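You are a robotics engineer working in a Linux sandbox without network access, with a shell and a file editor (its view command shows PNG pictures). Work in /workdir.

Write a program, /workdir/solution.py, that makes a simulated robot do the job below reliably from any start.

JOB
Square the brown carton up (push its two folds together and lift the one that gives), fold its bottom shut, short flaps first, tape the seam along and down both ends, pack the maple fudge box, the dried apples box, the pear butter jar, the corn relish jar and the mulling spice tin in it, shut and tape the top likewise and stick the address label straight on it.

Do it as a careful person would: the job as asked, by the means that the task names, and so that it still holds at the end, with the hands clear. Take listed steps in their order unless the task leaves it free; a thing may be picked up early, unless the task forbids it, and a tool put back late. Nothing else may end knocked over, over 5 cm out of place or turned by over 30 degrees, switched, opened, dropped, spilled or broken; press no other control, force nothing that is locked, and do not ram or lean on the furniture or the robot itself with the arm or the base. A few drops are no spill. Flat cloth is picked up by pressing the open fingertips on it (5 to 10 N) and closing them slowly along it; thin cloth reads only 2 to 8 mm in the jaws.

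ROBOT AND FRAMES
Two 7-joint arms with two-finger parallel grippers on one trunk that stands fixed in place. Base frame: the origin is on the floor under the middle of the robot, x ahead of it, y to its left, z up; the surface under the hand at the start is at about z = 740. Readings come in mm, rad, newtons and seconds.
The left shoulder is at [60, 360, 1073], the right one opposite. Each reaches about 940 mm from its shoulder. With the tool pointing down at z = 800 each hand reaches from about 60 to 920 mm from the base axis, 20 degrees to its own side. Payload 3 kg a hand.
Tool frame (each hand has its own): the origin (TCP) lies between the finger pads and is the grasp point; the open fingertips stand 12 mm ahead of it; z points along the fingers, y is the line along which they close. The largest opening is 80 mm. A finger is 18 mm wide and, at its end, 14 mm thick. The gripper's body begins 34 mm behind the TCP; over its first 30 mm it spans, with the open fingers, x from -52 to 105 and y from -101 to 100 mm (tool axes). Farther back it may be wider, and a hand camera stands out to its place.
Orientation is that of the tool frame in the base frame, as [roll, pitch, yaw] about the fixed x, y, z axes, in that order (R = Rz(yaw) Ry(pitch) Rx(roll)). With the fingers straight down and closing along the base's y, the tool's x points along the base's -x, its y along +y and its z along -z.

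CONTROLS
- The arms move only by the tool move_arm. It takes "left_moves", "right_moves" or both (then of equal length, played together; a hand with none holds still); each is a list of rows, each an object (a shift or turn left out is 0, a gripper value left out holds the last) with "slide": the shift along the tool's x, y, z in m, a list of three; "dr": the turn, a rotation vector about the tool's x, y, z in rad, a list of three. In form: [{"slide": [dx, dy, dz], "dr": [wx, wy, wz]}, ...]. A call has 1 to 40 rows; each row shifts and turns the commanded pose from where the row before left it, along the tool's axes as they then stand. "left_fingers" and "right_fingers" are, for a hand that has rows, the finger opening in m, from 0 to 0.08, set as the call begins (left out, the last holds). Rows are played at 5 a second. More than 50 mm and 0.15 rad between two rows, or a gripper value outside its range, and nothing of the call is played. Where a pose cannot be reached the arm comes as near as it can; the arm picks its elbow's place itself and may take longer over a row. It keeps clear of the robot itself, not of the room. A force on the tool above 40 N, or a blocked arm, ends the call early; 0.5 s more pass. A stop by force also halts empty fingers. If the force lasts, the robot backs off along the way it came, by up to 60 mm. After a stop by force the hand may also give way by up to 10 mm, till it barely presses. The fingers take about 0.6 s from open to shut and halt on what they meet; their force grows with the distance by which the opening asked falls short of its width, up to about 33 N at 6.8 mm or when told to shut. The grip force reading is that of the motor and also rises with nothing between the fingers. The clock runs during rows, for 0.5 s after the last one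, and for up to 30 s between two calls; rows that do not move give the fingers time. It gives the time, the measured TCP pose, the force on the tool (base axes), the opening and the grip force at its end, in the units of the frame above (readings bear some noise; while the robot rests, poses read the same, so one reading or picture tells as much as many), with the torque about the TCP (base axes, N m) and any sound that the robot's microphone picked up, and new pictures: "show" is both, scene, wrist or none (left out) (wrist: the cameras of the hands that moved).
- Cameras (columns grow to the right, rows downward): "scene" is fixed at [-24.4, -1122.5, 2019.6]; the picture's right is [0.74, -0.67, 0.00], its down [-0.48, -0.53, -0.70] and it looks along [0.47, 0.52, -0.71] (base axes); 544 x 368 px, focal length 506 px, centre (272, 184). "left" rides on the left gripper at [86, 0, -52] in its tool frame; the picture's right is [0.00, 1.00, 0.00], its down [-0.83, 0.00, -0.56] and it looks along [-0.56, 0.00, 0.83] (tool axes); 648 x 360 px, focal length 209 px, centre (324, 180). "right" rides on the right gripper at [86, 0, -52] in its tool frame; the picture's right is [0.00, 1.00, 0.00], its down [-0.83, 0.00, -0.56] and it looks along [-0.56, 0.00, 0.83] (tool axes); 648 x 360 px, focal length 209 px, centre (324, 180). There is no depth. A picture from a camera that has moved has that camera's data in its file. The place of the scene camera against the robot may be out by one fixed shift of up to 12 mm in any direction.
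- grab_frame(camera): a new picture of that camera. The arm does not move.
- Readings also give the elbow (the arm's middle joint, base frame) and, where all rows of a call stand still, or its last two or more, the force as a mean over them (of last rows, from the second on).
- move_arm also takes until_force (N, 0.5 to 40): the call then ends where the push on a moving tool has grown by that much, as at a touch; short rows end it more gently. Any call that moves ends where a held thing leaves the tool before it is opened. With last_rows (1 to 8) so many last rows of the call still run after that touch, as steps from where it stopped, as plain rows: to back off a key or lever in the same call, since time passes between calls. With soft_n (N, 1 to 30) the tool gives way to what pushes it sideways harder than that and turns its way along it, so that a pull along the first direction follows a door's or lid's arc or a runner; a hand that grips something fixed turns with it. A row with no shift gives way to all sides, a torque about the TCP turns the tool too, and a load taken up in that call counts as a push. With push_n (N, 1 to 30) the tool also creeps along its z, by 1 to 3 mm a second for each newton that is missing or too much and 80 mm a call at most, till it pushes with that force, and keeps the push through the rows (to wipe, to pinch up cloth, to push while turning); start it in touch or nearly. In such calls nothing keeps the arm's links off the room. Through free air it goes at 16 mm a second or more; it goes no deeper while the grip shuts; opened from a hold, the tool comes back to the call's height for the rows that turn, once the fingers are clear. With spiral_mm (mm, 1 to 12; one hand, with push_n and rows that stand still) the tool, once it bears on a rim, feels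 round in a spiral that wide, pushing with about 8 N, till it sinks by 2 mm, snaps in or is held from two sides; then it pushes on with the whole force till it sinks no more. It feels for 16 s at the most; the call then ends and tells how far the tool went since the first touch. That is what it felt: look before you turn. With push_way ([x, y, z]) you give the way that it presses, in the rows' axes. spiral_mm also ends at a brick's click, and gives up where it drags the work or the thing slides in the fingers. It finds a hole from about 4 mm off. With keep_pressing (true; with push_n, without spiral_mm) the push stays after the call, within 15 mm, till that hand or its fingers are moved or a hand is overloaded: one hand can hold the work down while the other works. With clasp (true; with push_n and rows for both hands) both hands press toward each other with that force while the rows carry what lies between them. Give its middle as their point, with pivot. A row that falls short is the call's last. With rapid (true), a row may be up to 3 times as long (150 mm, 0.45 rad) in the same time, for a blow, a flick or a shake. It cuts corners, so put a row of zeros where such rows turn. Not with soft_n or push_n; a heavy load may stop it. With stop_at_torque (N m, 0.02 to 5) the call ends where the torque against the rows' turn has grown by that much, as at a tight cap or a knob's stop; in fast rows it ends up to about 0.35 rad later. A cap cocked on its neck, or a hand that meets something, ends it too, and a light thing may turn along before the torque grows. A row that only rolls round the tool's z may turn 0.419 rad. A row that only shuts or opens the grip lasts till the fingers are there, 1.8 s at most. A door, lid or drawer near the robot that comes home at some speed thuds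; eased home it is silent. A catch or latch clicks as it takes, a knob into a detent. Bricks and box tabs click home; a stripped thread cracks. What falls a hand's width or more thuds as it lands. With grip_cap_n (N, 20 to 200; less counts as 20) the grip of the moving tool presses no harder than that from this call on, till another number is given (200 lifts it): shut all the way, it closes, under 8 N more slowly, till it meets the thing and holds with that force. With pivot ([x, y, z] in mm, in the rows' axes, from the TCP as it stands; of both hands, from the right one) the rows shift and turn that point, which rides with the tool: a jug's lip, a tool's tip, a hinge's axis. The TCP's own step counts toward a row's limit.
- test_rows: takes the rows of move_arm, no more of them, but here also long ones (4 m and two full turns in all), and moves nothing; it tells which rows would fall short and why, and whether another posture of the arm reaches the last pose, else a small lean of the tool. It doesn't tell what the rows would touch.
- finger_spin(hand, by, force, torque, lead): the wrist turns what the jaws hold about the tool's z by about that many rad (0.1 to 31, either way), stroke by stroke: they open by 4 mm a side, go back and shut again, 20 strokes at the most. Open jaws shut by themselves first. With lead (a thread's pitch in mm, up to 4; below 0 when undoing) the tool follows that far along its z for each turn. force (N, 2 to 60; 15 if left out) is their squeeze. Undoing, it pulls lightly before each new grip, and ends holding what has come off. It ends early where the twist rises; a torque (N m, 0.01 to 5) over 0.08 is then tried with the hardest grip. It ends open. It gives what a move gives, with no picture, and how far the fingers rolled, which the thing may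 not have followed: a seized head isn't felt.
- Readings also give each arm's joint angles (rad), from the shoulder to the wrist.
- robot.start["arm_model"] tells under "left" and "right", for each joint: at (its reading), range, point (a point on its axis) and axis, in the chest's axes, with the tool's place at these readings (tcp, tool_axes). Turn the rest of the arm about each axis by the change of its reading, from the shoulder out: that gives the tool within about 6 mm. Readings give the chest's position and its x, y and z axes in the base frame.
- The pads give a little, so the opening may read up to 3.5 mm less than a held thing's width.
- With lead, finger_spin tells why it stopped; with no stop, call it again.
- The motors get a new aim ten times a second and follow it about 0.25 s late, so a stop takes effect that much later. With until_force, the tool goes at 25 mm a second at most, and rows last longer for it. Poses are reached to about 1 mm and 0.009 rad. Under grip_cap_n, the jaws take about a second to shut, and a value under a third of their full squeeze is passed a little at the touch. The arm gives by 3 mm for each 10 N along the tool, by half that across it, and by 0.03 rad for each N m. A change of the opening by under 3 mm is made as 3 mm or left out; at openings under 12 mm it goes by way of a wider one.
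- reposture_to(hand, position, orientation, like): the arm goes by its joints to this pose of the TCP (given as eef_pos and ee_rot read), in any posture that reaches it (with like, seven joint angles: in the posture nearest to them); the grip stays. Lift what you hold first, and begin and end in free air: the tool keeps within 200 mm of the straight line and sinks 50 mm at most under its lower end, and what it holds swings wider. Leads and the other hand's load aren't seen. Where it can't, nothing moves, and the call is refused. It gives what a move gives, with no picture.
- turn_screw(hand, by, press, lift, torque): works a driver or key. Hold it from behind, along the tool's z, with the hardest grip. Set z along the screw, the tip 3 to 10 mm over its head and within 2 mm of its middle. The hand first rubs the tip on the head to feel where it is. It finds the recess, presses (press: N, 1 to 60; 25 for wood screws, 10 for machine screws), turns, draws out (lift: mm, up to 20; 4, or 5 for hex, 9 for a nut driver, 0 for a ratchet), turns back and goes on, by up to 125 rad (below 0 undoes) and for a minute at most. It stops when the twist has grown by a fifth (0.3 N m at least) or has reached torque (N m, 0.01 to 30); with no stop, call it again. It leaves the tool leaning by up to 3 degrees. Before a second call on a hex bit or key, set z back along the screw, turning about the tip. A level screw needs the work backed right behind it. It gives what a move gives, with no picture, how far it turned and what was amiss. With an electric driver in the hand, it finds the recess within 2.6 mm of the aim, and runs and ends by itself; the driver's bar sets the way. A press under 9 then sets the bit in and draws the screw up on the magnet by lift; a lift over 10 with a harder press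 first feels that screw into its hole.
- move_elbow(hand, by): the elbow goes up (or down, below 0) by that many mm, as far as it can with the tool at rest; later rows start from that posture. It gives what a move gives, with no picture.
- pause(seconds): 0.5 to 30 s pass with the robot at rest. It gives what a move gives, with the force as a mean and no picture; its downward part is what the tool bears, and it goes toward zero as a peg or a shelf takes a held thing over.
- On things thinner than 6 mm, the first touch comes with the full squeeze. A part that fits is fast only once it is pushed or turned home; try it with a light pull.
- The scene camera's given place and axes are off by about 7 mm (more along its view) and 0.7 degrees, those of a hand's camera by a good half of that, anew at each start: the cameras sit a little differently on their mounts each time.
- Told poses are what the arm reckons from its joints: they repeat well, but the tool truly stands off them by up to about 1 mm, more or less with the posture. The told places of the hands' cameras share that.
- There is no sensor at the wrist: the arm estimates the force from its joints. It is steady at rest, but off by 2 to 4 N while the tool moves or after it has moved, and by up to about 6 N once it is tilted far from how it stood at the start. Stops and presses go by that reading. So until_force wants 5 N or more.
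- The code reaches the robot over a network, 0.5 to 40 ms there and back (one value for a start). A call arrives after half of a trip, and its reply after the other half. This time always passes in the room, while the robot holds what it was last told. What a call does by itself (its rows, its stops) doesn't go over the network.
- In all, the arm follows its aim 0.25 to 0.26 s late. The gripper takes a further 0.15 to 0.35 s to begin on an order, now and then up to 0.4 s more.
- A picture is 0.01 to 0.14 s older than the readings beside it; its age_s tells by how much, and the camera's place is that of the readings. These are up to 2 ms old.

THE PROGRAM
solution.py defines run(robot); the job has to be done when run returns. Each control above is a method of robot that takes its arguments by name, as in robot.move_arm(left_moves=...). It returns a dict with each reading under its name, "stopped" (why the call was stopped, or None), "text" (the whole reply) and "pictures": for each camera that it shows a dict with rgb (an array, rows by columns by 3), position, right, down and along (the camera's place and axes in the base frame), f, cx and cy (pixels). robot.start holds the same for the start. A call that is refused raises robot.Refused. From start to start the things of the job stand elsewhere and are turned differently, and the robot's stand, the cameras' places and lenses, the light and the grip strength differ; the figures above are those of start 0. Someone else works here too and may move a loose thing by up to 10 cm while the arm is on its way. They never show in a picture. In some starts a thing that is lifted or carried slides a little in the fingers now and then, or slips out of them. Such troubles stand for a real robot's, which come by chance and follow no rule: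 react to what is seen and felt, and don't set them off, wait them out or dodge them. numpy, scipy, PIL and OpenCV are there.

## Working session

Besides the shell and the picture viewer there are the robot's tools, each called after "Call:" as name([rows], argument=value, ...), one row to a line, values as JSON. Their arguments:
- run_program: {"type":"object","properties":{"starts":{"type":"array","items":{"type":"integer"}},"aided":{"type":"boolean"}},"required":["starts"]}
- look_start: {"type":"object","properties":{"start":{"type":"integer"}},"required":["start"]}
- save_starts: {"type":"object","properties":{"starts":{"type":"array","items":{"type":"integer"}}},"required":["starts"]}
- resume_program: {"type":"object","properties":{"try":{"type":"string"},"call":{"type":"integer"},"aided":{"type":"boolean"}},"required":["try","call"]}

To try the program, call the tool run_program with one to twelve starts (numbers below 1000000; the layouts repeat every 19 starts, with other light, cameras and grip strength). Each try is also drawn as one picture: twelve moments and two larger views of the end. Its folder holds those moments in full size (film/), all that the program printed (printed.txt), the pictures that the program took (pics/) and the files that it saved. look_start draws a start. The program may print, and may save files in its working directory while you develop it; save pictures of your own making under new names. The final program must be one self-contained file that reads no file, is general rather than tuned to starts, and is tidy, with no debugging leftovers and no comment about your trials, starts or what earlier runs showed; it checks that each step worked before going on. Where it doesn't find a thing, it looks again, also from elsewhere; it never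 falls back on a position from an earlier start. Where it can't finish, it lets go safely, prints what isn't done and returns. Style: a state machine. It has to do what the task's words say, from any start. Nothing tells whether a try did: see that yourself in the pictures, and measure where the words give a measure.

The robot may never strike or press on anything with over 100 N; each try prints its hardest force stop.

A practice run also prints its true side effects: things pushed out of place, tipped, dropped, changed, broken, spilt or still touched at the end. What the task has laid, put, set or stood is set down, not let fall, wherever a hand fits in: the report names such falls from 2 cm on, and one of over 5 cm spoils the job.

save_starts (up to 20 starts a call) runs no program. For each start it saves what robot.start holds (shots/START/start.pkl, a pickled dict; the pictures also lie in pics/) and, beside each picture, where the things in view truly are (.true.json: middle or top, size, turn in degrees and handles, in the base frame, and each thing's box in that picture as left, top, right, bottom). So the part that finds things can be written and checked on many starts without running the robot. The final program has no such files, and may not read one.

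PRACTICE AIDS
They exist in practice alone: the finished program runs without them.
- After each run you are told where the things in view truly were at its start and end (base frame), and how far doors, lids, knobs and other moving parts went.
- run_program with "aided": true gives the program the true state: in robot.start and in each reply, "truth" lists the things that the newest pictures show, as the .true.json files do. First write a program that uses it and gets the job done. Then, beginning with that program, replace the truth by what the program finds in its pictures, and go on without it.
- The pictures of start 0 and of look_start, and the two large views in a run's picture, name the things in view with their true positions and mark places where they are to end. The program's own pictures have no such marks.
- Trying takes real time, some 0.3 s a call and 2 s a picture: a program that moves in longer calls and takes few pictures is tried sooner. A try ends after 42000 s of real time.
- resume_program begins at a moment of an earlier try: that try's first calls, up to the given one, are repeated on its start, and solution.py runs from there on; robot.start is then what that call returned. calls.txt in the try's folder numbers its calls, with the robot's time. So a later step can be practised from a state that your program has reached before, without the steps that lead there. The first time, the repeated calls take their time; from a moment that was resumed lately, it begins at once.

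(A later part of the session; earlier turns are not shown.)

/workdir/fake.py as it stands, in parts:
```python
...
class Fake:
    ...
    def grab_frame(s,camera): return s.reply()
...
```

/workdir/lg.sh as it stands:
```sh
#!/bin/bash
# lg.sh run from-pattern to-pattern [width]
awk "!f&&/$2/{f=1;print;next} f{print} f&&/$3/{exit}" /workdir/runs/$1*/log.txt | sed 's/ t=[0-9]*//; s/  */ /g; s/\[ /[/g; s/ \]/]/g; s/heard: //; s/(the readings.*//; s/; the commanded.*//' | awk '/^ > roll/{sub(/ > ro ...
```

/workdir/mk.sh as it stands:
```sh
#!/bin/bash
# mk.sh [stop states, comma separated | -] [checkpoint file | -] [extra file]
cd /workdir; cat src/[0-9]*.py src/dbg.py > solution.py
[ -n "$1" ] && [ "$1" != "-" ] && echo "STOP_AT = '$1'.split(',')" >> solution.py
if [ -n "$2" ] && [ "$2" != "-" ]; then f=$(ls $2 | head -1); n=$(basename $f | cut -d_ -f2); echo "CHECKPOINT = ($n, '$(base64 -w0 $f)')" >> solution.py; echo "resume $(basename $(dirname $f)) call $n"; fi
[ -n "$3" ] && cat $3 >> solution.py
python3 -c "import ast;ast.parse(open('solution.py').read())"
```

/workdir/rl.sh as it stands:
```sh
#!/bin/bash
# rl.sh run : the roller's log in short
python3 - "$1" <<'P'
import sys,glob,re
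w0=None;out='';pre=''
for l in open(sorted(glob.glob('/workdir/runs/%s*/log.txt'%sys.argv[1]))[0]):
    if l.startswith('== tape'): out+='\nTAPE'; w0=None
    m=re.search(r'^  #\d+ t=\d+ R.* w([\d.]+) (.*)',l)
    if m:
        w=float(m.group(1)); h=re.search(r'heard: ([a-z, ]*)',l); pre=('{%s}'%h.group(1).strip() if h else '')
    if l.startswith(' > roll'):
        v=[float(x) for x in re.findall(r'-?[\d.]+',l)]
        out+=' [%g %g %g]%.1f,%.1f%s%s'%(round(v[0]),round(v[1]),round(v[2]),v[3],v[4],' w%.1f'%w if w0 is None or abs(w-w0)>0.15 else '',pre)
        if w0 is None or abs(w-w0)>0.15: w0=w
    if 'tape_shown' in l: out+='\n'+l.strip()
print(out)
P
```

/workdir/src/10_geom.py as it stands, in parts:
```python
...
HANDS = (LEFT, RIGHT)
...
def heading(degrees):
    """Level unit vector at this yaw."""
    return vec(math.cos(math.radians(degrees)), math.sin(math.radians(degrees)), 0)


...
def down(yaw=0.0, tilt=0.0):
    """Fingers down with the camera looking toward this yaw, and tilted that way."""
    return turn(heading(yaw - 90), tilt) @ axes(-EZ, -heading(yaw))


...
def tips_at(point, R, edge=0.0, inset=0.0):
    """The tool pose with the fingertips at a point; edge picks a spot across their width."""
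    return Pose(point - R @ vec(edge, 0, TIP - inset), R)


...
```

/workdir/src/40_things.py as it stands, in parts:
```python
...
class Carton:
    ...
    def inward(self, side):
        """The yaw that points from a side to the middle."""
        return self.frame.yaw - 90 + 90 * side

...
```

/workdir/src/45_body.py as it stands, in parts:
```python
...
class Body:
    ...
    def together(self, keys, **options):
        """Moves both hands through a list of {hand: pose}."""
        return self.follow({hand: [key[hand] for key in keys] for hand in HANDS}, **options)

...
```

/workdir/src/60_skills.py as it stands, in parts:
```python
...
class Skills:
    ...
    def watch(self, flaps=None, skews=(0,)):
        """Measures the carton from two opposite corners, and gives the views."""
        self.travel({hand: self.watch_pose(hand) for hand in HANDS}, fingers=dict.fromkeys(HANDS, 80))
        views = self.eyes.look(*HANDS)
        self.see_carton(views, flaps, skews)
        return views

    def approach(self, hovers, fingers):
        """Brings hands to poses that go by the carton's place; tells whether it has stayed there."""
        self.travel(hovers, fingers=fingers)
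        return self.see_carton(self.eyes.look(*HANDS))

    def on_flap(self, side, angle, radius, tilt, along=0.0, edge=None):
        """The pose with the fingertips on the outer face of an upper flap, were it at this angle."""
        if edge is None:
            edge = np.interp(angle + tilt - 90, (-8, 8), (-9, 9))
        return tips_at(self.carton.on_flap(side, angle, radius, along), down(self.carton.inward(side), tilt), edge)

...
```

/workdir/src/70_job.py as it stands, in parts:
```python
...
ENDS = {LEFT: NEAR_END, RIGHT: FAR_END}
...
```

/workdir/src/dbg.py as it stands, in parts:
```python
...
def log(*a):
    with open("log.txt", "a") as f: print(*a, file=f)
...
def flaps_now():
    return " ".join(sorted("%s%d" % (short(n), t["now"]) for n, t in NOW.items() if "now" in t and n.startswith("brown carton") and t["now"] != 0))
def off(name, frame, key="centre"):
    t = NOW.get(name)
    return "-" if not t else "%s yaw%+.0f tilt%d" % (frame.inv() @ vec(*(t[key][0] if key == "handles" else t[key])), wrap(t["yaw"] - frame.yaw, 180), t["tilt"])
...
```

Call:
run_program(starts=[42,44,46,13], aided=true)

```text
start 42: the program ran to its end; ended at 491 s after 216 calls; force stops 1, the hardest at 48 N; side effects: none; picture: runs/087_start42/film.png
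truly, at the start (base frame, mm): brown carton middle [749.0, -267.0, 742.0], turned -91.0 degrees; maple fudge box middle [731.0, -48.0, 758.0], turned 129.0 degrees; brown carton inside top [700.0, -266.0, 818.0], turned -91.0 degrees; dried apples box middle [715.0, 56.0, 762.0], turned -82.0 degrees; pear butter jar middle [607.0, -17.0, 763.0], turned -108.0 degrees; corn relish jar middle [582.0, 199.0, 763.0], turned -92.0 degrees; mulling spice tin middle [631.0, 106.0, 760.0], turned -68.0 degrees; address label middle [887.0, 30.0, 815.0], turned -86.0 degrees; brown carton back bottom flap middle [654.0, -415.0, 751.0], turned to 0.0 degrees (shut 90.0, open 0.0); brown carton right bottom flap middle [657.0, -446.0, 744.0], turned to -0.0 degrees (shut 90.0, open 0.0); brown carton front bottom flap middle [655.0, -265.0, 742.0], turned to 0.0 degrees (shut 90.0, open 0.0); brown carton left bottom flap middle [660.0, -235.0, 748.0], turned to 0.0 degrees (shut 90.0, open 0.0); brown carton back wall middle [747.0, -417.0, 751.0], turned to 178.0 degrees (shut 90.0, open 0.0); brown carton right wall middle [747.0, -447.0, 744.0], turned to 2.0 degrees (shut 90.0, open 0.0); label feeder middle [913.0, 32.0, 777.0], turned -86.0 degrees; brown carton left wall middle [750.0, -237.0, 748.0], turned to 2.0 degrees (shut 90.0, open 0.0)
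truly, at the end (base frame, mm): brown carton middle [591.0, -134.0, 871.0], turned -30.0 degrees; brown carton inside top [629.0, -68.0, 921.0], turned -30.0 degrees; pear butter jar middle [777.0, 243.0, 763.0], turned -174.0 degrees; corn relish jar middle [582.0, 199.0, 763.0], turned -92.0 degrees; mulling spice tin middle [696.0, 252.0, 760.0], turned -135.0 degrees; address label middle [887.0, 30.0, 815.0], turned -86.0 degrees; brown carton front bottom flap middle [588.0, -138.0, 965.0], turned to -6.2 degrees (shut 90.0, open 0.0); red tape gun middle [753.0, -597.0, 769.0], turned 19.0 degrees; brown carton left bottom flap middle [568.0, -45.0, 960.0], turned to 12.9 degrees (shut 90.0, open 0.0); brown carton right bottom flap middle [743.0, -142.0, 961.0], turned to 9.1 degrees (shut 90.0, open 0.0); brown carton left wall middle [563.0, -38.0, 871.0], turned to 62.6 degrees (shut 90.0, open 0.0); brown carton right wall middle [747.0, -147.0, 871.0], turned to 62.6 degrees (shut 90.0, open 0.0); brown carton back bottom flap middle [720.0, -50.0, 965.0], turned to -2.0 degrees (shut 90.0, open 0.0); brown carton front top flap middle [590.0, -134.0, 778.0], turned to -0.2 degrees (shut 90.0, open 0.0)
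truly, parts that move: brown carton back bottom flap turns from 90 (shut) to 0 (open) degrees: 0 at the start, -10.8 to 0 on the way, -2 at the end; brown carton right bottom flap turns from 90 (shut) to 0 (open) degrees: -0 at the start, -0 to 20.9 on the way, 9.1 at the end; brown carton front bottom flap turns from 90 (shut) to 0 (open) degrees: 0 at the start, -16.4 to 0.5 on the way, -6.2 at the end; brown carton left bottom flap turns from 90 (shut) to 0 (open) degrees: 0 at the start, 0 to 28.8 on the way, 12.9 at the end; brown carton back wall turns from 90 (shut) to 0 (open) degrees: 178 at the start, 103.2 to 178 on the way, 117.4 at the end; brown carton right wall turns from 90 (shut) to 0 (open) degrees: 2 at the start, 2 to 76.8 on the way, 62.6 at the end; brown carton left wall turns from 90 (shut) to 0 (open) degrees: 2 at the start, 2 to 76.8 on the way, 62.6 at the end; brown carton back top flap turns from 90 (shut) to 0 (open) degrees: 0 at the start, 0 to 1 on the way, 1 at the end
bottom short: a move was cut short: stopped in row 16 (left hand): the force on the tool passed its limit at 48 N (the readings are from after the stop); the commanded pose is now the measured one
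bottom short: a move was cut short: out of reach
bottom short: a move was cut short: out of reach
bottom short: a move was cut short: out of reach
bottom short: a move was cut short: out of reach
bottom short: a move was cut short: out of reach
Not done: square the carton up; fold the bottom shut; tape the bottom; pack the goods; fold the top shut; tape the top; stick the label on
ended #216 t=491

start 44: the program ran to its end; ended at 908 s after 422 calls; force stops 0; side effects: parcel left bottom is still touched; parcel gun is still touched; parcel back bottom is still touched; parcel front bottom is still touched; picture: runs/087_start44/film.png
truly, at the start (base frame, mm): brown carton middle [719.0, -239.0, 742.0], turned -113.0 degrees; maple fudge box middle [774.0, -40.0, 758.0], turned -171.0 degrees; brown carton inside top [673.0, -219.0, 818.0], turned -113.0 degrees; dried apples box middle [716.0, 221.0, 762.0], turned -118.0 degrees; pear butter jar middle [659.0, -42.0, 763.0], turned 96.0 degrees; corn relish jar middle [635.0, 53.0, 763.0], turned 104.0 degrees; mulling spice tin middle [722.0, 48.0, 760.0], turned -73.0 degrees; address label middle [809.0, 72.0, 815.0], turned -91.0 degrees; brown carton back bottom flap middle [574.0, -340.0, 751.0], turned to 0.0 degrees (shut 90.0, open 0.0); brown carton right bottom flap middle [565.0, -369.0, 744.0], turned to -0.0 degrees (shut 90.0, open 0.0); brown carton front bottom flap middle [632.0, -202.0, 742.0], turned to 0.0 degrees (shut 90.0, open 0.0); brown carton left bottom flap middle [648.0, -176.0, 748.0], turned to 0.0 degrees (shut 90.0, open 0.0); brown carton back wall middle [660.0, -376.0, 751.0], turned to 178.0 degrees (shut 90.0, open 0.0); brown carton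 left wall middle [731.0, -211.0, 748.0], turned to 2.0 degrees (shut 90.0, open 0.0); brown carton back top flap middle [746.0, -413.0, 751.0], turned to 0.0 degrees (shut 90.0, open 0.0); label feeder middle [835.0, 72.0, 777.0], turned -91.0 degrees
truly, at the end (base frame, mm): brown carton middle [625.0, -179.0, 870.0], turned -15.0 degrees; dried apples box middle [716.0, 221.0, 762.0], turned -118.0 degrees; pear butter jar middle [814.0, 256.0, 763.0], turned 29.0 degrees; corn relish jar middle [646.0, 160.0, 763.0], turned 37.0 degrees; mulling spice tin middle [805.0, 193.0, 760.0], turned -170.0 degrees; address label middle [809.0, 72.0, 815.0], turned -91.0 degrees; brown carton left bottom flap middle [581.0, -90.0, 921.0], turned to 91.9 degrees (shut 90.0, open 0.0); brown carton front bottom flap middle [634.0, -147.0, 943.0], turned to 64.1 degrees (shut 90.0, open 0.0); red tape gun middle [906.0, -195.0, 1051.0], turned 164.0 degrees; brown carton left wall middle [544.0, -79.0, 871.0], turned to 87.4 degrees (shut 90.0, open 0.0); brown carton back bottom flap middle [661.0, -66.0, 944.0], turned to 64.1 degrees (shut 90.0, open 0.0); brown carton right bottom flap middle [714.0, -122.0, 923.0], turned to 89.0 degrees (shut 90.0, open 0.0); brown carton back wall middle [670.0, -33.0, 871.0], turned to 92.6 degrees (shut 90.0, open 0.0); brown carton left top flap middle [545.0, -78.0, 781.0], turned to 1.0 degrees (shut 90.0, open 0.0); brown carton front top flap middle [627.0, -172.0, 777.0], turned to 10.3 degrees (shut 90.0, open 0.0); brown carton right wall middle [751.0, -133.0, 871.0], turned to 87.4 degrees (shut 90.0, open 0.0)
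truly, parts that move: brown carton back bottom flap turns from 90 (shut) to 0 (open) degrees: 0 at the start, -0.9 to 90 on the way, 64.1 at the end; brown carton right bottom flap turns from 90 (shut) to 0 (open) degrees: -0 at the start, -0 to 112.6 on the way, 89 at the end; brown carton front bottom flap turns from 90 (shut) to 0 (open) degrees: 0 at the start, -3.4 to 88.1 on the way, 64.1 at the end; brown carton left bottom flap turns from 90 (shut) to 0 (open) degrees: 0 at the start, 0 to 113.2 on the way, 91.9 at the end; brown carton back wall turns from 90 (shut) to 0 (open) degrees: 178 at the start, 89.6 to 178 on the way, 92.6 at the end; brown carton left wall turns from 90 (shut) to 0 (open) degrees: 2 at the start, 2 to 90.4 on the way, 87.4 at the end; brown carton back top flap turns from 90 (shut) to 0 (open) degrees: 0 at the start, -1.3 to 2.2 on the way, 0.4 at the end; brown carton front top flap turns from 90 (shut) to 0 (open) degrees: 0 at the start, -0.9 to 17.1 on the way, 10.3 at the end
run tape: the roller is caught
run tape: the roller is caught
long flaps: a long flap is not down
long flaps: a long flap is not down
long flaps: a long flap is not down
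start tape: the tape does not come off the roll
recover: a move was cut short: out of reach
recover: a move was cut short: out of reach
recover: a move was cut short: out of reach
recover: a move was cut short: out of reach
recover: a move was cut short: out of reach
recover: a move was cut short: out of reach
Not done: tape the bottom; pack the goods; fold the top shut; tape the top; stick the label on
ended #422 t=908

start 46: the program ran to its end; ended at 912 s after 434 calls; force stops 0; side effects: parcel back bottom is still touched; parcel front bottom is still touched; parcel gun is still touched; picture: runs/087_start46/film.png
truly, at the start (base frame, mm): brown carton middle [672.0, -370.0, 742.0], turned -81.0 degrees; maple fudge box middle [706.0, -142.0, 758.0], turned -126.0 degrees; brown carton inside top [623.0, -378.0, 818.0], turned -81.0 degrees; dried apples box middle [745.0, -26.0, 762.0], turned -31.0 degrees; pear butter jar middle [604.0, -150.0, 763.0], turned -89.0 degrees; corn relish jar middle [607.0, -72.0, 763.0], turned 130.0 degrees; mulling spice tin middle [659.0, 67.0, 760.0], turned 158.0 degrees; address label middle [861.0, -50.0, 815.0], turned -81.0 degrees; brown carton left bottom flap middle [579.0, -355.0, 748.0], turned to 0.0 degrees (shut 90.0, open 0.0); brown carton front bottom flap middle [579.0, -385.0, 742.0], turned to 0.0 degrees (shut 90.0, open 0.0); brown carton back bottom flap middle [603.0, -533.0, 751.0], turned to 0.0 degrees (shut 90.0, open 0.0); brown carton left wall middle [667.0, -340.0, 748.0], turned to 2.0 degrees (shut 90.0, open 0.0); brown carton back wall middle [696.0, -518.0, 751.0], turned to 178.0 degrees (shut 90.0, open 0.0); brown carton left top flap middle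 [756.0, -326.0, 748.0], turned to 0.0 degrees (shut 90.0, open 0.0); brown carton front top flap middle [765.0, -355.0, 742.0], turned to 0.0 degrees (shut 90.0, open 0.0); brown carton back top flap middle [788.0, -503.0, 751.0], turned to 0.0 degrees (shut 90.0, open 0.0)
truly, at the end (base frame, mm): brown carton middle [595.0, -242.0, 871.0], turned -29.0 degrees; maple fudge box middle [597.0, 184.0, 758.0], turned -107.0 degrees; brown carton inside top [633.0, -175.0, 921.0], turned -29.0 degrees; pear butter jar middle [693.0, 191.0, 763.0], turned -156.0 degrees; address label middle [861.0, -50.0, 815.0], turned -81.0 degrees; brown carton left bottom flap middle [575.0, -144.0, 923.0], turned to 89.9 degrees (shut 90.0, open 0.0); brown carton front bottom flap middle [614.0, -209.0, 927.0], turned to 90.2 degrees (shut 90.0, open 0.0); brown carton back bottom flap middle [657.0, -145.0, 927.0], turned to 90.2 degrees (shut 90.0, open 0.0); red tape gun middle [893.0, -300.0, 1017.0], turned 171.0 degrees; brown carton left wall middle [542.0, -124.0, 871.0], turned to 87.4 degrees (shut 90.0, open 0.0); brown carton back wall middle [676.0, -111.0, 871.0], turned to 92.6 degrees (shut 90.0, open 0.0); brown carton right bottom flap middle [696.0, -209.0, 923.0], turned to 89.9 degrees (shut 90.0, open 0.0); brown carton left top flap middle [542.0, -124.0, 782.0], turned to 0.0 degrees (shut 90.0, open 0.0); brown carton back top flap middle [675.0, -112.0, 778.0], turned to 0.8 degrees (shut 90.0, open 0.0); leaflet middle [1155.0, -374.0, 873.0], turned -93.0 degrees; label feeder middle [887.0, -46.0, 777.0], turned -81.0 degrees
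truly, parts that move: brown carton left bottom flap turns from 90 (shut) to 0 (open) degrees: 0 at the start, 0 to 112.6 on the way, 89.9 at the end; brown carton front bottom flap turns from 90 (shut) to 0 (open) degrees: 0 at the start, -3.4 to 90.3 on the way, 90.2 at the end; brown carton back bottom flap turns from 90 (shut) to 0 (open) degrees: 0 at the start, -1 to 90.3 on the way, 90.2 at the end; brown carton left wall turns from 90 (shut) to 0 (open) degrees: 2 at the start, 2 to 89.7 on the way, 87.4 at the end; brown carton back wall turns from 90 (shut) to 0 (open) degrees: 178 at the start, 90.3 to 178 on the way, 92.6 at the end; brown carton left top flap turns from 90 (shut) to 0 (open) degrees: 0 at the start, 0 to 0 on the way, 0 at the end; brown carton front top flap turns from 90 (shut) to 0 (open) degrees: 0 at the start, -0.9 to 0.8 on the way, 0.5 at the end; brown carton back top flap turns from 90 (shut) to 0 (open) degrees: 0 at the start, 0 to 1.4 on the way, 0.8 at the end
run tape: the roller is caught
run tape: the roller is caught
run tape: the roller is caught
start tape: the tape does not come off the roll
recover: a move was cut short: out of reach
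recover: a move was cut short: out of reach
recover: a move was cut short: out of reach
recover: a move was cut short: out of reach
recover: a move was cut short: out of reach
recover: a move was cut short: out of reach
Not done: tape the bottom; pack the goods; fold the top shut; tape the top; stick the label on
ended #434 t=912

start 13: the program ran to its end; ended at 1120 s after 517 calls; force stops 0; side effects: none; picture: runs/087_start13/film.png
truly, at the start (base frame, mm): brown carton middle [743.0, -163.0, 742.0], turned -98.0 degrees; maple fudge box middle [773.0, 66.0, 758.0], turned -69.0 degrees; brown carton inside top [694.0, -156.0, 818.0], turned -98.0 degrees; dried apples box middle [728.0, 201.0, 762.0], turned -74.0 degrees; pear butter jar middle [656.0, -2.0, 763.0], turned 32.0 degrees; corn relish jar middle [678.0, 300.0, 763.0], turned 165.0 degrees; mulling spice tin middle [674.0, 88.0, 760.0], turned -64.0 degrees; address label middle [894.0, 60.0, 815.0], turned -60.0 degrees; brown carton front bottom flap middle [650.0, -150.0, 742.0], turned to 0.0 degrees (shut 90.0, open 0.0); brown carton left bottom flap middle [658.0, -121.0, 748.0], turned to 0.0 degrees (shut 90.0, open 0.0); brown carton back bottom flap middle [629.0, -298.0, 751.0], turned to 0.0 degrees (shut 90.0, open 0.0); brown carton left wall middle [747.0, -134.0, 748.0], turned to 2.0 degrees (shut 90.0, open 0.0); brown carton back wall middle [722.0, -312.0, 751.0], turned to 178.0 degrees (shut 90.0, open 0.0); brown carton left top flap middle [836.0, -146.0, 748.0], turned to 0.0 degrees (shut 90.0, open 0.0); brown carton front top flap middle [836.0, -177.0, 742.0], turned to 0.0 degrees (shut 90.0, open 0.0); brown carton back top flap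 middle [815.0, -325.0, 751.0], turned to 0.0 degrees (shut 90.0, open 0.0)
truly, at the end (base frame, mm): brown carton middle [627.0, -187.0, 871.0], turned -29.0 degrees; maple fudge box middle [629.0, 231.0, 758.0], turned -107.0 degrees; brown carton inside top [665.0, -119.0, 921.0], turned -29.0 degrees; dried apples box middle [728.0, 201.0, 762.0], turned -74.0 degrees; pear butter jar middle [838.0, 237.0, 763.0], turned -35.0 degrees; corn relish jar middle [678.0, 300.0, 763.0], turned 165.0 degrees; mulling spice tin middle [769.0, 281.0, 760.0], turned -132.0 degrees; address label middle [894.0, 60.0, 815.0], turned -60.0 degrees; brown carton front bottom flap middle [646.0, -153.0, 928.0], turned to 89.3 degrees (shut 90.0, open 0.0); brown carton right bottom flap middle [728.0, -153.0, 923.0], turned to 89.7 degrees (shut 90.0, open 0.0); brown carton front top flap middle [627.0, -186.0, 778.0], turned to 0.1 degrees (shut 90.0, open 0.0); brown carton left bottom flap middle [606.0, -89.0, 923.0], turned to 89.7 degrees (shut 90.0, open 0.0); brown carton right wall middle [761.0, -172.0, 871.0], turned to 87.8 degrees (shut 90.0, open 0.0); red tape gun middle [809.0, -622.0, 769.0], turned -3.0 degrees; brown carton back bottom flap middle [688.0, -88.0, 927.0], turned to 89.8 degrees (shut 90.0, open 0.0); brown carton left wall middle [574.0, -69.0, 871.0], turned to 87.8 degrees (shut 90.0, open 0.0)
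truly, parts that move: brown carton front bottom flap turns from 90 (shut) to 0 (open) degrees: 0 at the start, -3.4 to 89.3 on the way, 89.3 at the end; brown carton left bottom flap turns from 90 (shut) to 0 (open) degrees: 0 at the start, 0 to 114.6 on the way, 89.7 at the end; brown carton back bottom flap turns from 90 (shut) to 0 (open) degrees: 0 at the start, -1.1 to 90.2 on the way, 89.8 at the end; brown carton left wall turns from 90 (shut) to 0 (open) degrees: 2 at the start, 2 to 89.3 on the way, 87.8 at the end; brown carton back wall turns from 90 (shut) to 0 (open) degrees: 178 at the start, 90.7 to 178 on the way, 92.2 at the end; brown carton left top flap turns from 90 (shut) to 0 (open) degrees: 0 at the start, 0 to 0 on the way, -0 at the end; brown carton front top flap turns from 90 (shut) to 0 (open) degrees: 0 at the start, -1 to 0.7 on the way, 0.1 at the end; brown carton back top flap turns from 90 (shut) to 0 (open) degrees: 0 at the start, 0 to 2.2 on the way, 1.4 at the end
run tape: the roller is caught
run tape: the roller is caught
run tape: the roller is caught
run tape: the roller is caught
run tape: the roller is caught
run tape: the roller is caught
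Not done: tape the bottom; pack the goods; fold the top shut; tape the top; stick the label on
ended #517 t=1120
```

```bash
cd /workdir; sed -i "s/'== tape'/'== start_tape'/" rl.sh; for s in 44 46 13; do echo; echo S$s; grep -h "hanging" runs/087_start$s/log.txt | cut -c1-140| head -4; grep -h " R.* g[0-9]" runs/087_start$s/log.txt | grep "w2[12]" | head -1 | cut -c1-120; ./rl.sh 087_start$s | head -4 | cut -c1-900; done
```

```text
S44
 >#167 hanging (array([ 2.2, -2. ]), np.float64(0.7333946228027344)) true [ 1.2 -0.4 28. ] [94.5 17.5 26.9] in fit [96.2 17.5 28.8] 0.6s
 >#236 hanging (array([-1.5, -4. ]), np.float64(0.6049910458651456)) true [-0.6 -0.2 26.4] [92.7 17.3 29. ] in fit [97.  17.3 27.7] 0.6s
 >#399 hanging (array([-1.2, -4. ]), np.float64(0.689273385440602)) true [-0.4  0.2 25.5] [93.1 17.1 30.6] in fit [97.3 17.1 29.6] 0.6s
  #160 t=358 R[ 757 -622  754] e[-0.2 -0.7  1.4] F[ 0.9  2.2 -1. ] w22.1 g30 

TAPE [-70 38 -10]4.0,-4.9 w22.1 [-138 -52 -52]0.6,-4.1 [-134 -52 -52]1.8,-5.0 [-130 -52 -52]0.2,0.9 [-127 -52 -52]1.1,-0.5 [-124 -52 -52]0.6,-0.7 [-121 -52 -52]0.6,0.9 [-118 -52 -52]6.1,-1.4{rip} [-116 -52 -52]7.2,-1.5 [-112 -8 -52]4.8,-2.6 w22.4{rip, rip} [-113 -1 -52]2.9,-2.3 [-110 1 -52]6.3,-3.1 [-107 2 -42]5.7,-1.4 w22.7 [-104 0 -30]6.2,-2.9 [-95 -2 -20]8.5,-1.1 w23.4 [-85 -5 -10]8.9,-0.1 w24.3
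TAPE [-70 38 -10]0.3,2.7 w22.1 [-138 -52 -52]-0.4,-0.8 [-134 -52 -52]0.3,-0.4 [-130 -52 -52]1.2,0.8 [-127 -52 -52]0.4,-2.3 [-124 -52 -52]1.3,-1.9 [-121 -52 -52]3.7,-2.6{rip} [-117 -52 -52]7.0,-1.1 [-112 -8 -52]4.3,-1.5{rip, rip} [-113 -1 -52]-0.2,-0.6 [-109 1 -52]3.7,0.0 [-106 1 -42]-0.5,-1.1 w21.8 [-104 -1 -30]2.1,4.1 [-95 -2 -20]8.2,11.0 [-85 -1 -10]11.2,15.1 w22.4
TAPE [-70 38 -10]-1.0,0.2 w22.1 [-138 -52 -36]0.3,1.4 [-134 -52 -36]1.6,-2.0 [-130 -52 -36]-0.2,1.8 [-127 -52 -36]-1.1,1.1 [-124 -52 -36]-0.7,1.1 [-121 -52 -36]0.3,2.5 [-118 -52 -36]3.7,2.3 [-114 -52 -36]5.0,3.4 [-112 -8 -36]2.3,1.5 w22.4 [-138 30 -36]-2.6,1.3 w22.1

S46
 >#167 hanging (array([ 1.2, -5. ]), np.float64(0.6965577867296007)) true [-2.7 -0.  24.1] [90.8 16.9 26.6] in fit [95.6 16.9 27.6] 0.7s
 >#239 hanging (array([ 1.2, -1. ]), np.float64(0.7294917203942124)) true [ 0.4 -0.4 28.4] [93.7 17.4 28.2] in fit [94.5 17.4 29.2] 0.6s
 >#311 hanging (array([ 0.5, -1. ]), np.float64(0.7294902038574219)) true [ 0.3 -0.1 26.9] [93.6 17.9 29.1] in fit [94.5 17.9 29.5] 0.6s
 >#382 hanging (array([3.8, 4. ]), np.float64(0.5786236033720129)) true [ 11.5  -0.1 -13.9] [103.   17.4   5.3] in fit [99.7 17.4  9.1] 0.6s
  #160 t=348 R[ 753 -742  756] e[0.8 0.  3.7] F[-0.9  1.8  4.8] w22.0 g26 

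TAPE [-70 38 -10]3.2,-5.4 w22.0 [-138 -52 -52]2.0,-4.9 [-134 -52 -52]2.6,-5.7 [-130 -52 -52]-0.5,0.7 [-127 -52 -52]-0.9,0.7 [-124 -52 -52]0.2,0.8 [-121 -52 -52]-0.5,0.7 [-118 -52 -52]2.9,0.6{rip} [-115 -52 -52]5.6,0.5 [-112 -52 -52]6.5,0.7 w22.4 [-112 -8 -52]4.5,-1.3 w22.6{rip, rip} [-113 -1 -52]2.1,-0.5 [-110 1 -52]5.8,0.7 [-107 2 -42]5.4,0.7 w23.0 [-104 1 -30]3.4,0.0 w23.2 [-95 -1 -20]4.9,0.1 w24.1 [-85 -3 -10]4.2,0.1 w25.0 [-60 -5 -10]7.2,0.1 w27.8 [-30 7 -10]11.9,1.0 w31.3{rip}
TAPE [-70 38 -10]-0.5,0.0 w22.0 [-138 -52 -52]1.4,0.6 [-134 -52 -52]1.8,0.5 [-130 -52 -52]-0.5,-0.5 [-127 -52 -52]-0.5,-0.2 [-124 -52 -52]-0.4,0.7 [-121 -52 -52]-0.3,0.6 [-118 -52 -52]4.1,1.6{rip} [-114 -52 -52]5.5,2.0 w22.3 [-112 -8 -52]2.9,-1.0 w22.6{rip, rip} [-113 -1 -52]1.0,-0.5 [-110 1 -52]5.5,0.9 [-107 2 -42]3.8,-1.6 w22.8 [-104 0 -30]4.4,-1.7 w23.0 [-95 -2 -20]4.4,0.1 w23.8 [-85 -4 -10]4.6,-1.5 w24.6 [-60 -7 -10]7.2,0.4 w27.2 [-30 7 -10]8.1,-0.3 w31.1 [-4 5 -10]14.0,2.0 w34.1
TAPE [-70 38 -10]-1.5,1.6 w22.0 [-138 -52 -52]-2.0,-0.5 [-134 -52 -52]-1.7,0.3 [-130 -52 -52]0.1,-0.5 [-127 -52 -52]0.3,-0.1 [-124 -52 -52]-0.1,0.2 [-121 -52 -52]0.3,0.4 [-118 -52 -52]4.7,0.6{rip} [-115 -52 -52]7.0,0.9 w22.2 [-112 -8 -52]4.6,-1.1 w22.4{rip, rip} [-113 -1 -52]2.6,-1.1 [-110 1 -52]8.8,-0.3 w22.6 [-107 2 -42]4.7,-0.7 w23.0 [-104 1 -30]5.1,-1.1 w23.2 [-95 -1 -20]6.8,-0.5 w23.8 [-85 -3 -10]5.4,0.9 w24.6 [-60 -5 -10]7.3,1.0 w27.4 [-30 7 -10]10.2,0.3 w31.2

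S13
 >#145 hanging (array([ 1.5, -4. ]), np.float64(0.7350841249738421)) true [ 0.7 -0.1 27.7] [94.  17.6 27.8] in fit [97.8 17.6 29. ] 0.6s
 >#214 hanging (array([ 1.5, -2. ]), np.float64(0.6895285261438248)) true [ 0.7 -0.8 27.9] [94.  17.2 28.4] in fit [95.8 17.2 29.7] 0.6s
 >#283 hanging (array([ 1., -2.]), np.float64(0.689460833867391)) true [ 0.8 -0.3 26.9] [94.2 17.2 28.2] in fit [96.1 17.2 29.1] 0.6s
 >#352 hanging (array([ 1.2, -2. ]), np.float64(0.6827095205133612)) true [-0.  -0.1 27.8] [93.3 17.8 27.2] in fit [95.1 17.8 28.2] 0.7s
  #138 t=307 R[ 767 -638  753] e[-0.7 -0.2  0.6] F[-1.4  1.8  2.3] w22.1 g34 

TAPE [-70 38 -10]-1.7,-4.6 w22.1 [-138 -52 -44]-2.7,-3.7 [-134 -52 -44]-1.7,-4.6 [-130 -52 -44]0.4,-1.4 [-127 -52 -44]0.9,-0.8 [-124 -52 -44]0.6,0.2 [-121 -52 -44]1.8,0.4 [-118 -52 -44]5.8,1.8{rip} [-116 -52 -44]6.9,2.1 [-112 -8 -44]3.9,-1.4 w22.4{rip, rip} [-113 -1 -44]2.8,0.0 [-110 1 -44]6.2,2.5{rip} [-107 3 -35]7.4,3.3 w22.1 [-104 3 -30]9.2,4.0 w22.4
TAPE [-70 38 -10]-1.1,0.5 w22.1 [-138 -52 -44]-0.7,1.3 [-134 -52 -44]0.4,0.8 [-130 -52 -44]-0.2,0.0 [-127 -52 -44]0.2,-0.3 [-124 -52 -44]-0.4,0.1 [-121 -52 -44]-0.2,-1.4{rip} [-118 -52 -44]4.9,-1.2 [-115 -52 -44]7.9,-0.5 [-112 -8 -44]3.6,-2.0{rip, rip} [-113 -1 -44]2.1,-0.5 [-110 1 -44]5.2,2.4{rip} [-107 2 -35]5.4,3.4 [-104 2 -30]9.8,3.9
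TAPE [-70 38 -10]-1.2,0.7 w22.1 [-138 -52 -44]-1.7,0.0 [-134 -52 -44]-0.5,-1.2 [-130 -52 -44]-0.3,0.7 [-127 -52 -44]-0.2,-0.1 [-124 -52 -44]-0.2,0.6 [-121 -52 -44]1.9,0.6{rip} [-118 -52 -44]6.1,0.5 [-116 -52 -44]7.1,1.1 [-112 -8 -44]3.7,-1.1{rip, rip} [-113 -1 -44]3.9,-0.2 [-110 2 -44]3.7,3.5{rip} [-107 3 -35]6.9,1.9 [-104 2 -30]10.6,3.8
```

```bash
cd /workdir && ./lg.sh 087_start42 "== stand" "== recover" 200 | cut -c1-210; echo; ./lg.sh 077_start42 "== bottom_short" "== turn" 200 | head -12 | cut -c1-210
```

```text
== stand #86
 #87 L[640 24 912] e[-0.4 0.9 0.1] F[-0.5 -0.2 0.5] w59.9 R[634 -410 892] e[-0.3 0.5 0.3] F[0.9 1.4 0.3] w59.9 
 #88 L[463 -154 742] e[0.7 -0.7 0.5] F[-0.2 0.3 1.4] w28.1 
 >#90 see_lying [639.3 -120.8] -91.0 op26 true - kw154 lw25 rw25 sc0.51 2.8s
 #91 L[518 -153 742] e[0.1 0.6 -0.4] F[-0.6 -1.4 1.5] w28.1 
 #92 L[518 -153 742] e[0.1 0.4 -0.2] F[-0.4 -2.2 3.3] w3.3 g35 
 #93 R[635 -386 811] e[-0.3 0.6 0.1] F[-0.8 0.3 0.] w59.9 
 #94 R[636 -302 880] e[0. -0.2 -0.4] F[0.3 -0.4 -0.9] w59.9 
 #95 R[635 -432 961] e[0.8 -0.2 -0.1] F[0.3 -1.6 -1.2] w59.9 
 >#96 see_lying [635.4 -119.4] -91.4 op71 true - fb0 kw109 lw70 rw70 sc0.51 3.3s
 #97 R[541 -480 1060] e[0.9 -0.3 -0.1] F[1.2 -0.6 -1.2] w79.9 
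 #98 repose R[540 -480 1060] e[-0.9 0.7 0.2] F[1.8 -1.1 -0.2] w79.9 
 #99 L[519 -154 821] e[1.1 -0.3 -1.4] F[-0.9 -2.4 -1.7] w3.3 
 #100 L[556 -105 1029] e[1.4 -1.5 -1.] F[0. 0.6 -1.2] w3.3 
 #101 L[587 -128 1023] e[1.9 -1.3 -1.7] F[-0.3 1.2 0.] w3.3 
 #102 L[588 -127 990] e[2.6 -0.9 -1.1] F[0.1 2.6 3.] w3.3 
 #103 L[587 -127 989] e[1.9 -0.9 -2.1] F[-0.8 2.2 0.] w30.3 
 #104 L[587 -128 1068] e[2.1 -1.2 -1.9] F[0.6 0.8 0.2] w30.3 
 (93 s)
== bottom_short #104
 #105 L[662 104 1057] e[2.8 -0.8 -1.] F[0.6 0.4 -0.4] w79.5 R[613 -246 1057] e[0.4 -0.2 -0.8] F[1.5 0.8 -1.2] w79.9 
 >#107 see_carton [642.2 -78.8] 123.0 sk69 [0 0 0 0] true [27.4 71.9 131.] yaw+0 tilt90 fb0 kt0 kw111 lw69 rw69 sc0.44 5.2s
 #108 L[550 62 1036] e[-1.1 -0.5 -0.6] F[-1.9 0.5 0.5] w39.6 R[734 -221 1037] e[0.1 -0.9 0.3] F[1.3 -2.7 1.] w40.0 
 >#110 see_carton [641.8 -78.4] 123.5 sk69 [0 0 0 0] true [27.4 71.5 131.] yaw-0 tilt90 fb0 ft0 kt0 kw111 lw69 rw69 sc0.62 2.5s
 #111 L[560 46 980] e[1.4 -0.2 0.4] F[0. 1.7 3.1] w39.6 R[725 -204 980] e[0.1 -0.6 0.2] F[1. -1.2 -1.5] w40.0 
 #112 L[592 -6 954] e[-2.4 0.7 29.3] F[-5.6 4.4 3.8] w38.5 R[700 -158 956] e[10.3 -7.6 31.2] F[6.6 -4.9 3.] w39.6 stopped in row 16 (left hand): the force on the tool passed its limit at 48 N 
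 (30 s)
== recover #112



== bottom_short #104
 #105 L[661 106 1057] e[1. 0.9 -1.2] F[-0.9 -0.7 1.5] w79.5 R[612 -245 1057] e[-0.7 0.7 -0.9] F[0.6 -0.8 -0.3] w79.9 
 >#107 see_carton [641.4 -80.5] 123.2 sk70 [0 0 0 0] true [26.9 71.3 131.] yaw-0 tilt90 fb1 ft0 kt0 kw110 lw69 rw69 sc0.44 5.4s
 #108 L[550 60 1036] e[0.4 -0.4 0.] F[-2.3 1.1 0.9] w39.6 R[733 -222 1037] e[-0.2 -0.5 0.3] F[1.2 -2.8 0.3] w40.0 
 >#110 see_carton [641. -80.] 123.7 sk70 [0 0 0 0] true [26.9 71. 131.] yaw-1 tilt90 fb1 ft0 kt0 kw110 lw69 rw69 sc0.61 2.5s
 #111 L[557 45 979] e[-0.4 0.1 -0.7] F[0.2 1.7 2.9] w39.6 R[724 -206 979] e[0.1 -0.8 -0.5] F[1.2 -0.5 -2.] w40.0 
 #112 L[593 -9 928] e[-0.5 -0.9 3.2] F[1.6 -0.7 8.7] w39.6 R[688 -150 928] e[-0.6 1.5 2.8] F[1.7 0.3 3.2] w40.0 
 #113 L[548 61 1056] e[0. 0.8 -0.1] F[-1.3 -0.5 3.3] w39.6 R[735 -221 1057] e[0.9 -0.7 1.] F[2.4 -0.4 -1.2] w40.0 
 #114 L[668 95 1057] e[-0.5 0.3 -0.7] F[-1.8 1. 0.] w79.5 R[614 -255 1059] e[0.5 -0.7 1.] F[-1.2 -0.7 -0.5] w79.9 
 >#116 see_carton [640.6 -79.6] 124.2 sk88 [0 55 0 57] true [3.4 77. 131.] yaw-0 tilt90 fb1 kt0 kw92 lb58 lw87 rb56 rw87 sc0.45 3.8s
 (40 s)
```

```bash
cd /workdir && grep -h "see_carton" runs/087_start42/log.txt | head -8 | cut -c1-200; python3 - <<'EOF'
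import re
for r in ('087_start42',):
    for l in open('runs/%s/log.txt'%r):
        if 'out of reach' in l or 'short by' in l: print(l[:330]); break
EOF
for r in runs/0[78]*_start*; do grep -A9 "== bottom_short" $r/log.txt 2>/dev/null | grep -m1 -h "w39.* R.*928\|limit" | cut -c1-150; done; ls runs/087_start42/film | head -20
```

```text
 >#107 see_carton [642.2 -78.8] 123.0 sk69 [0 0 0 0] true [ 27.4  71.9 131. ] yaw+0 tilt90 fb0 kt0 kw111 lw69 rw69 sc0.44 5.2s
 >#110 see_carton [641.8 -78.4] 123.5 sk69 [0 0 0 0] true [ 27.4  71.5 131. ] yaw-0 tilt90 fb0 ft0 kt0 kw111 lw69 rw69 sc0.62 2.5s
 >#125 see_carton [655.4 -93.2] 147.3 sk69 [0 0 0 0] true [ 32.2  69.1 131. ] yaw+3 tilt90 fb-6 kb-2 kt1 kw117 lb12 lw62 rb9 rw62 sc0.35 7.9s
 >#128 see_carton [653.  -91.3] 148.0 sk69 [-2  4  4 10] true [ 30.   69.1 131. ] yaw+2 tilt90 fb-6 kb-2 kt1 kw117 lb12 lw62 rb9 rw62 sc0.44 3.2s
 >#131 see_carton [654.4 -92.7] 149.3 sk63 [-2  4  4 10] true [ 33.3  67.9 131. ] yaw+1 tilt90 fb-6 kb-2 kw117 lb12 lw62 rb9 rw62 sc0.46 5.3s
 >#145 see_carton [654.5 -93.1] 149.7 sk63 [-2  4  4 10] true [ 34.1  67.4 131. ] yaw+0 tilt90 fb-6 kb-2 kt1 kw117 lb12 lw62 rb9 rw62 sc0.47 8.3s
 >#148 see_carton [654.5 -92.7] 149.5 sk63 [-4  4  1  9] true [ 33.8  67.8 131. ] yaw+0 tilt90 fb-6 ft0 kb-2 kw117 lb12 lw62 rb9 rw62 sc0.52 3.5s
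 >#151 see_carton [654.5 -92.5] 149.6 sk63 [-4  4  1  9] true [ 33.8  68.  131. ] yaw+0 tilt90 fb-6 kb-2 kw117 lb12 lw62 rb9 rw62 sc0.44 5.5s
  #132 t=298 L[ 511   -6 1048] e[ 0.9  0.6 11.4] F[-0.3  1.9  0.8] w39.6 R[ 781 -193 1049] e[-18.  -14.2  12.6] F[ 1.8 -2.1 -0.3] w40.0 right hand out of reach, approached as far as the arm can: row 7 (row 7: the arm is stretched; short by 23.0 mm and 0.14 rad)

  #112 t=249 L[593  -9 928] e[-0.5 -0.9  3.2] F[ 1.6 -0.7  8.7] w39.6 R[ 688 -150  928] e[-0.6  1.5  2.8] F[1.7 0.3 3.2] w40.0 
  #104 t=233 L[594  -7 927] e[ 0.5 -0.8  2.3] F[ 1.3 -2.2  1.8] w39.6 R[ 688 -148  928] e[-0.2  2.1  3.6] F[-1.2  1.9  7.3] w40.0 
  #112 t=249 L[592  -6 954] e[-2.4  0.7 29.3] F[-5.6  4.4  3.8] w38.5 R[ 700 -158  956] e[10.3 -7.6 31.2] F[ 6.6 -4.9  3. ] w39.6 stopped in row 16 (l
00_0s.png
01_31s.png
02_48s.png
03_71s.png
04_94s.png
05_124s.png
06_149s.png
07_195s.png
08_254s.png
09_330s.png
10_396s.png
11_491s.png
```

```bash
cd /workdir && cat > h_bs.py <<'EOF'
def HOOK(job):
    s, body, carton = job, job.body, job.carton
    def pushing(inside, height, tilt=55):
        return {hand: tips_at(carton.on_flap(end, 0, height, face=0) + heading(carton.inward(end)) * inside,
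                              down(carton.inward(end), tilt), inset=8) for hand, end in ENDS.items()}
    def tell():
        for c in ("scene", "left", "right"): body.robot.grab_frame(camera=c)
        log(" >", off("brown carton", carton.frame), flaps_now())
    try:
        s.watch(skews=range(-4, 5))
        s.approach(pushing(-60, 110, 20), dict.fromkeys(HANDS, 40))
        body.together([pushing(-60, 110, 20), pushing(-40, 55)], step=20)
        for key in ((-10, 55), (0, 54), (10, 53), (22, 46), (24, 38), (24, 30), (24, 22), (24, 15), (24, 7), (24, 0)):
            body.together([pushing(*key)], step=8); tell()
    except Trouble as t: print(t); tell()
    job.state = None
EOF
./mk.sh - 'runs/087_start42/ck_104_bottom_short.bin' h_bs.py
```

```text
resume 087_start42 call 104
```

Call:
resume_program(try="087_start42", call=104, aided=true)

```text
start 42: the program ran to its end; ended at 256 s after 47 calls; force stops 0; side effects: parcel left bottom is still touched; parcel right bottom is still touched; picture: runs/088_start42/film.png
truly, at the start (base frame, mm): brown carton middle [749.0, -267.0, 742.0], turned -91.0 degrees; maple fudge box middle [731.0, -48.0, 758.0], turned 129.0 degrees; brown carton inside top [700.0, -266.0, 818.0], turned -91.0 degrees; dried apples box middle [715.0, 56.0, 762.0], turned -82.0 degrees; pear butter jar middle [607.0, -17.0, 763.0], turned -108.0 degrees; corn relish jar middle [582.0, 199.0, 763.0], turned -92.0 degrees; mulling spice tin middle [631.0, 106.0, 760.0], turned -68.0 degrees; address label middle [887.0, 30.0, 815.0], turned -86.0 degrees; brown carton back bottom flap middle [654.0, -415.0, 751.0], turned to 0.0 degrees (shut 90.0, open 0.0); brown carton right bottom flap middle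 [657.0, -446.0, 744.0], turned to -0.0 degrees (shut 90.0, open 0.0); brown carton front bottom flap middle [655.0, -265.0, 742.0], turned to 0.0 degrees (shut 90.0, open 0.0); brown carton left bottom flap middle [660.0, -235.0, 748.0], turned to 0.0 degrees (shut 90.0, open 0.0); brown carton back wall middle [747.0, -417.0, 751.0], turned to 178.0 degrees (shut 90.0, open 0.0); brown carton right wall middle [747.0, -447.0, 744.0], turned to 2.0 degrees (shut 90.0, open 0.0); label feeder middle [913.0, 32.0, 777.0], turned -86.0 degrees; brown carton left wall middle [750.0, -237.0, 748.0], turned to 2.0 degrees (shut 90.0, open 0.0)
truly, at the end (base frame, mm): brown carton middle [593.0, -132.0, 871.0], turned 3.0 degrees; brown carton inside top [588.0, -55.0, 921.0], turned 3.0 degrees; address label middle [887.0, 30.0, 815.0], turned -86.0 degrees; brown carton left bottom flap middle [540.0, -82.0, 961.0], turned to 1.6 degrees (shut 90.0, open 0.0); brown carton front bottom flap middle [593.0, -132.0, 965.0], turned to -0.5 degrees (shut 90.0, open 0.0); brown carton right bottom flap middle [751.0, -71.0, 961.0], turned to 1.5 degrees (shut 90.0, open 0.0); brown carton left wall middle [539.0, -82.0, 871.0], turned to 41.8 degrees (shut 90.0, open 0.0); brown carton back bottom flap middle [698.0, -21.0, 965.0], turned to -0.6 degrees (shut 90.0, open 0.0); brown carton right wall middle [752.0, -72.0, 871.0], turned to 41.8 degrees (shut 90.0, open 0.0); brown carton back wall middle [698.0, -22.0, 871.0], turned to 138.2 degrees (shut 90.0, open 0.0); brown carton left top flap middle [539.0, -82.0, 782.0], turned to 0.0 degrees (shut 90.0, open 0.0); brown carton right top flap middle [752.0, -72.0, 782.0], turned to -0.0 degrees (shut 90.0, open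 0.0); brown carton front top flap middle [593.0, -132.0, 778.0], turned to -0.2 degrees (shut 90.0, open 0.0); brown carton back top flap middle [698.0, -22.0, 778.0], turned to 0.7 degrees (shut 90.0, open 0.0); label feeder middle [913.0, 32.0, 777.0], turned -86.0 degrees; leaflet middle [1085.0, -322.0, 873.0], turned -90.0 degrees
truly, parts that move: brown carton back bottom flap turns from 90 (shut) to 0 (open) degrees: 0 at the start, -0.6 to 0 on the way, -0.6 at the end; brown carton right bottom flap turns from 90 (shut) to 0 (open) degrees: -0 at the start, -0 to 5.2 on the way, 1.5 at the end; brown carton front bottom flap turns from 90 (shut) to 0 (open) degrees: 0 at the start, -3.4 to 0.5 on the way, -0.5 at the end; brown carton left bottom flap turns from 90 (shut) to 0 (open) degrees: 0 at the start, 0 to 4.8 on the way, 1.6 at the end; brown carton back wall turns from 90 (shut) to 0 (open) degrees: 178 at the start, 90.1 to 178 on the way, 138.2 at the end; brown carton right wall turns from 90 (shut) to 0 (open) degrees: 2 at the start, 2 to 89.9 on the way, 41.8 at the end; brown carton left wall turns from 90 (shut) to 0 (open) degrees: 2 at the start, 2 to 89.9 on the way, 41.8 at the end; brown carton back top flap turns from 90 (shut) to 0 (open) degrees: 0 at the start, 0 to 0.9 on the way, 0.7 at the end
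ended #151 t=256
```

```bash
cd /workdir && cut -c1-170 runs/088*/log.txt | sed 's/e\[[^]]*\]//g'; cat strip.py; ls runs/088*/pics | tail -8
```

```text
  #105 t=233 L[ 662  104 1057]  F[ 0.4  0.7 -0.1] w79.5 R[ 612 -246 1057]  F[ 1.7  0.9 -0.7] w79.9 
 >#107 see_carton [642.2 -78.8] 123.0 sk69 [0 0 0 0] true [ 27.3  72.  131. ] yaw+0 tilt90 fb0 ft0 kw111 lw69 rw69 sc0.46 5.3s
  #108 t=241 L[ 550   63 1036]  F[-1.4  0.4  0.1] w39.6 R[ 735 -220 1037]  F[ 1.6 -3.4  0.5] w40.0 
 >#110 see_carton [642.2 -78.8] 123.2 sk69 [0 0 0 0] true [ 27.6  71.9 131. ] yaw-0 tilt90 fb0 ft0 kt0 kw111 lw69 rw69 sc0.62 2.5s
  #111 t=245 L[560  46 979]  F[-1.3  1.9  3.1] w39.6 R[ 724 -205  980]  F[ 1.  -2.8 -1.1] w40.0 
  #112 t=247 L[577  22 980]  F[-2.6  2.   3.1] w39.6 R[ 708 -179  980]  F[ 5.6 -0.7 -1.2] w40.0 
 > [  2.1  76.6 132. ] yaw-2 tilt90 fb0 ft0 kt0 kw90 lb4 lw89 rb5 rw89
  #116 t=248 L[582  13 980]  F[-0.5  3.   4.1] w39.6 R[ 703 -171  979]  F[ 4.2 -2.1 -2. ] w40.0 
 > [ -0.7  79.7 131. ] yaw+26 tilt90 fb0 ft0 kb0 kt0 kw116 lb3 lw63 rb3 rw63
  #120 t=249 L[587   4 978]  F[-0.7  1.6  3. ] w39.6 R[ 696 -163  978]  F[ 3.8 -1.7 -1.1] w40.0 
 > [ -4.3  76.  131. ] yaw+38 tilt90 fb0 ft0 kb0 kt0 kw126 lb3 lw53 rb3 rw53
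  #124 t=250 L[594  -5 971]  F[-0.8  4.1  1.6] w39.6 R[ 690 -153  971]  F[ 2.5 -1.8  0.6] w40.0 
 > [ -7.3  73.2 131. ] yaw+51 tilt90 fb0 ft0 kb0 kt0 kw135 lb3 lw44 rb3 rw44
  #128 t=251 L[596  -7 964]  F[-0.4  2.7  4.3] w39.6 R[ 690 -151  963]  F[ 2.1 -1.9  0.7] w40.0 
 > [ -8.7  72.9 131. ] yaw+53 tilt90 fb0 ft0 kb0 kt0 kw137 lb2 lw42 rb2 rw42
  #132 t=252 L[596  -7 955]  F[0.1 1.3 3.6] w39.6 R[ 689 -151  955]  F[ 1.5 -1.6  1.2] w40.0 
 > [-12.3  69.3 131. ] yaw+57 tilt90 fb0 ft0 kb0 kt0 kw137 lb1 lw42 rb2 rw42
  #136 t=253 L[595  -7 948]  F[-1.1  1.2  3.1] w39.6 R[ 690 -151  947]  F[ 2.7 -3.5 -0.2] w40.0 
 > [-13.4  67.6 131. ] yaw+57 tilt90 fb0 ft0 kb0 kt0 kw137 lb1 lw42 rb1 rw42
  #140 t=254 L[596  -7 940]  F[-0.5  1.7  1.5] w39.6 R[ 690 -151  940]  F[ 1.5 -2.9  0. ] w40.0 
 > [-15.9  69.3 131. ] yaw+59 tilt90 fb0 ft0 kb0 kt0 kw138 lb1 lw42 rb1 rw42
  #144 t=255 L[596  -7 933]  F[-1.5  0.6  4.7] w39.6 R[ 689 -151  932]  F[ 3.  -3.2 -0.2] w40.0 
 > [-16.7  69.8 132. ] yaw+60 tilt90 fb0 ft0 kb0 kt0 kw138 lb1 lw41 rb1 rw41
  #148 t=256 L[595  -7 926]  F[-0.6  1.6  4.4] w39.6 R[ 690 -150  925]  F[ 2.  -2.4 -1. ] w40.0 
 > [-17.6  70.4 131. ] yaw+60 tilt90 fb0 ft0 kb0 kt0 kw138 lb1 lw41 rb1 rw41
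#!/usr/bin/env python3
# strip.py run cam n scale cols [crop] [rot]
import sys,glob
from PIL import Image
run,cam,n,sc,cols=sys.argv[1],sys.argv[2],sys.argv[3],float(sys.argv[4]),int(sys.argv[5])
d=sorted(glob.glob(f'/workdir/runs/{run}*'))[-1]
fs=sorted(glob.glob(f'{d}/pics/*{cam}.png'),key=lambda f:(int(f.split('/')[-1].split('_')[0]),f))
if ':' in n: a,b=n.split(':'); fs=fs[int(a) if a else None:int(b) if b else None]
elif ',' in n: fs=[fs[int(k)] for k in n.split(',') if k]
else: fs=fs[-int(n):]
ims=[]
from PIL import ImageDraw
for f in fs:
    im=Image.open(f).convert('RGB')
    if len(sys.argv)>6 and sys.argv[6]!='-': im=im.crop(tuple(map(int,sys.argv[6].split(','))))
    if len(sys.argv)>7: im=im.rotate(180)
    im=im.resize((int(im.width*sc),int(im.height*sc)),Image.LANCZOS); ImageDraw.Draw(im).text((3,3),f.split('/')[-1][:-4],fill=(0,0,255)); ims.append(im)
w=max(i.width for i in ims); h=max(i.height for i in ims)
W=Image.new('RGB',(w*min(cols,len(ims)),h*((len(ims)+cols-1)//cols)))
for j,i in enumerate(ims): W.paste(i,((j%cols)*w,(j//cols)*h))
W.save('/workdir/v/a.png'); print(W.size)
177_right.json
177_right.png
179_scene.json
179_scene.png
180_left.json
180_left.png
181_right.json
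181_right.png
```

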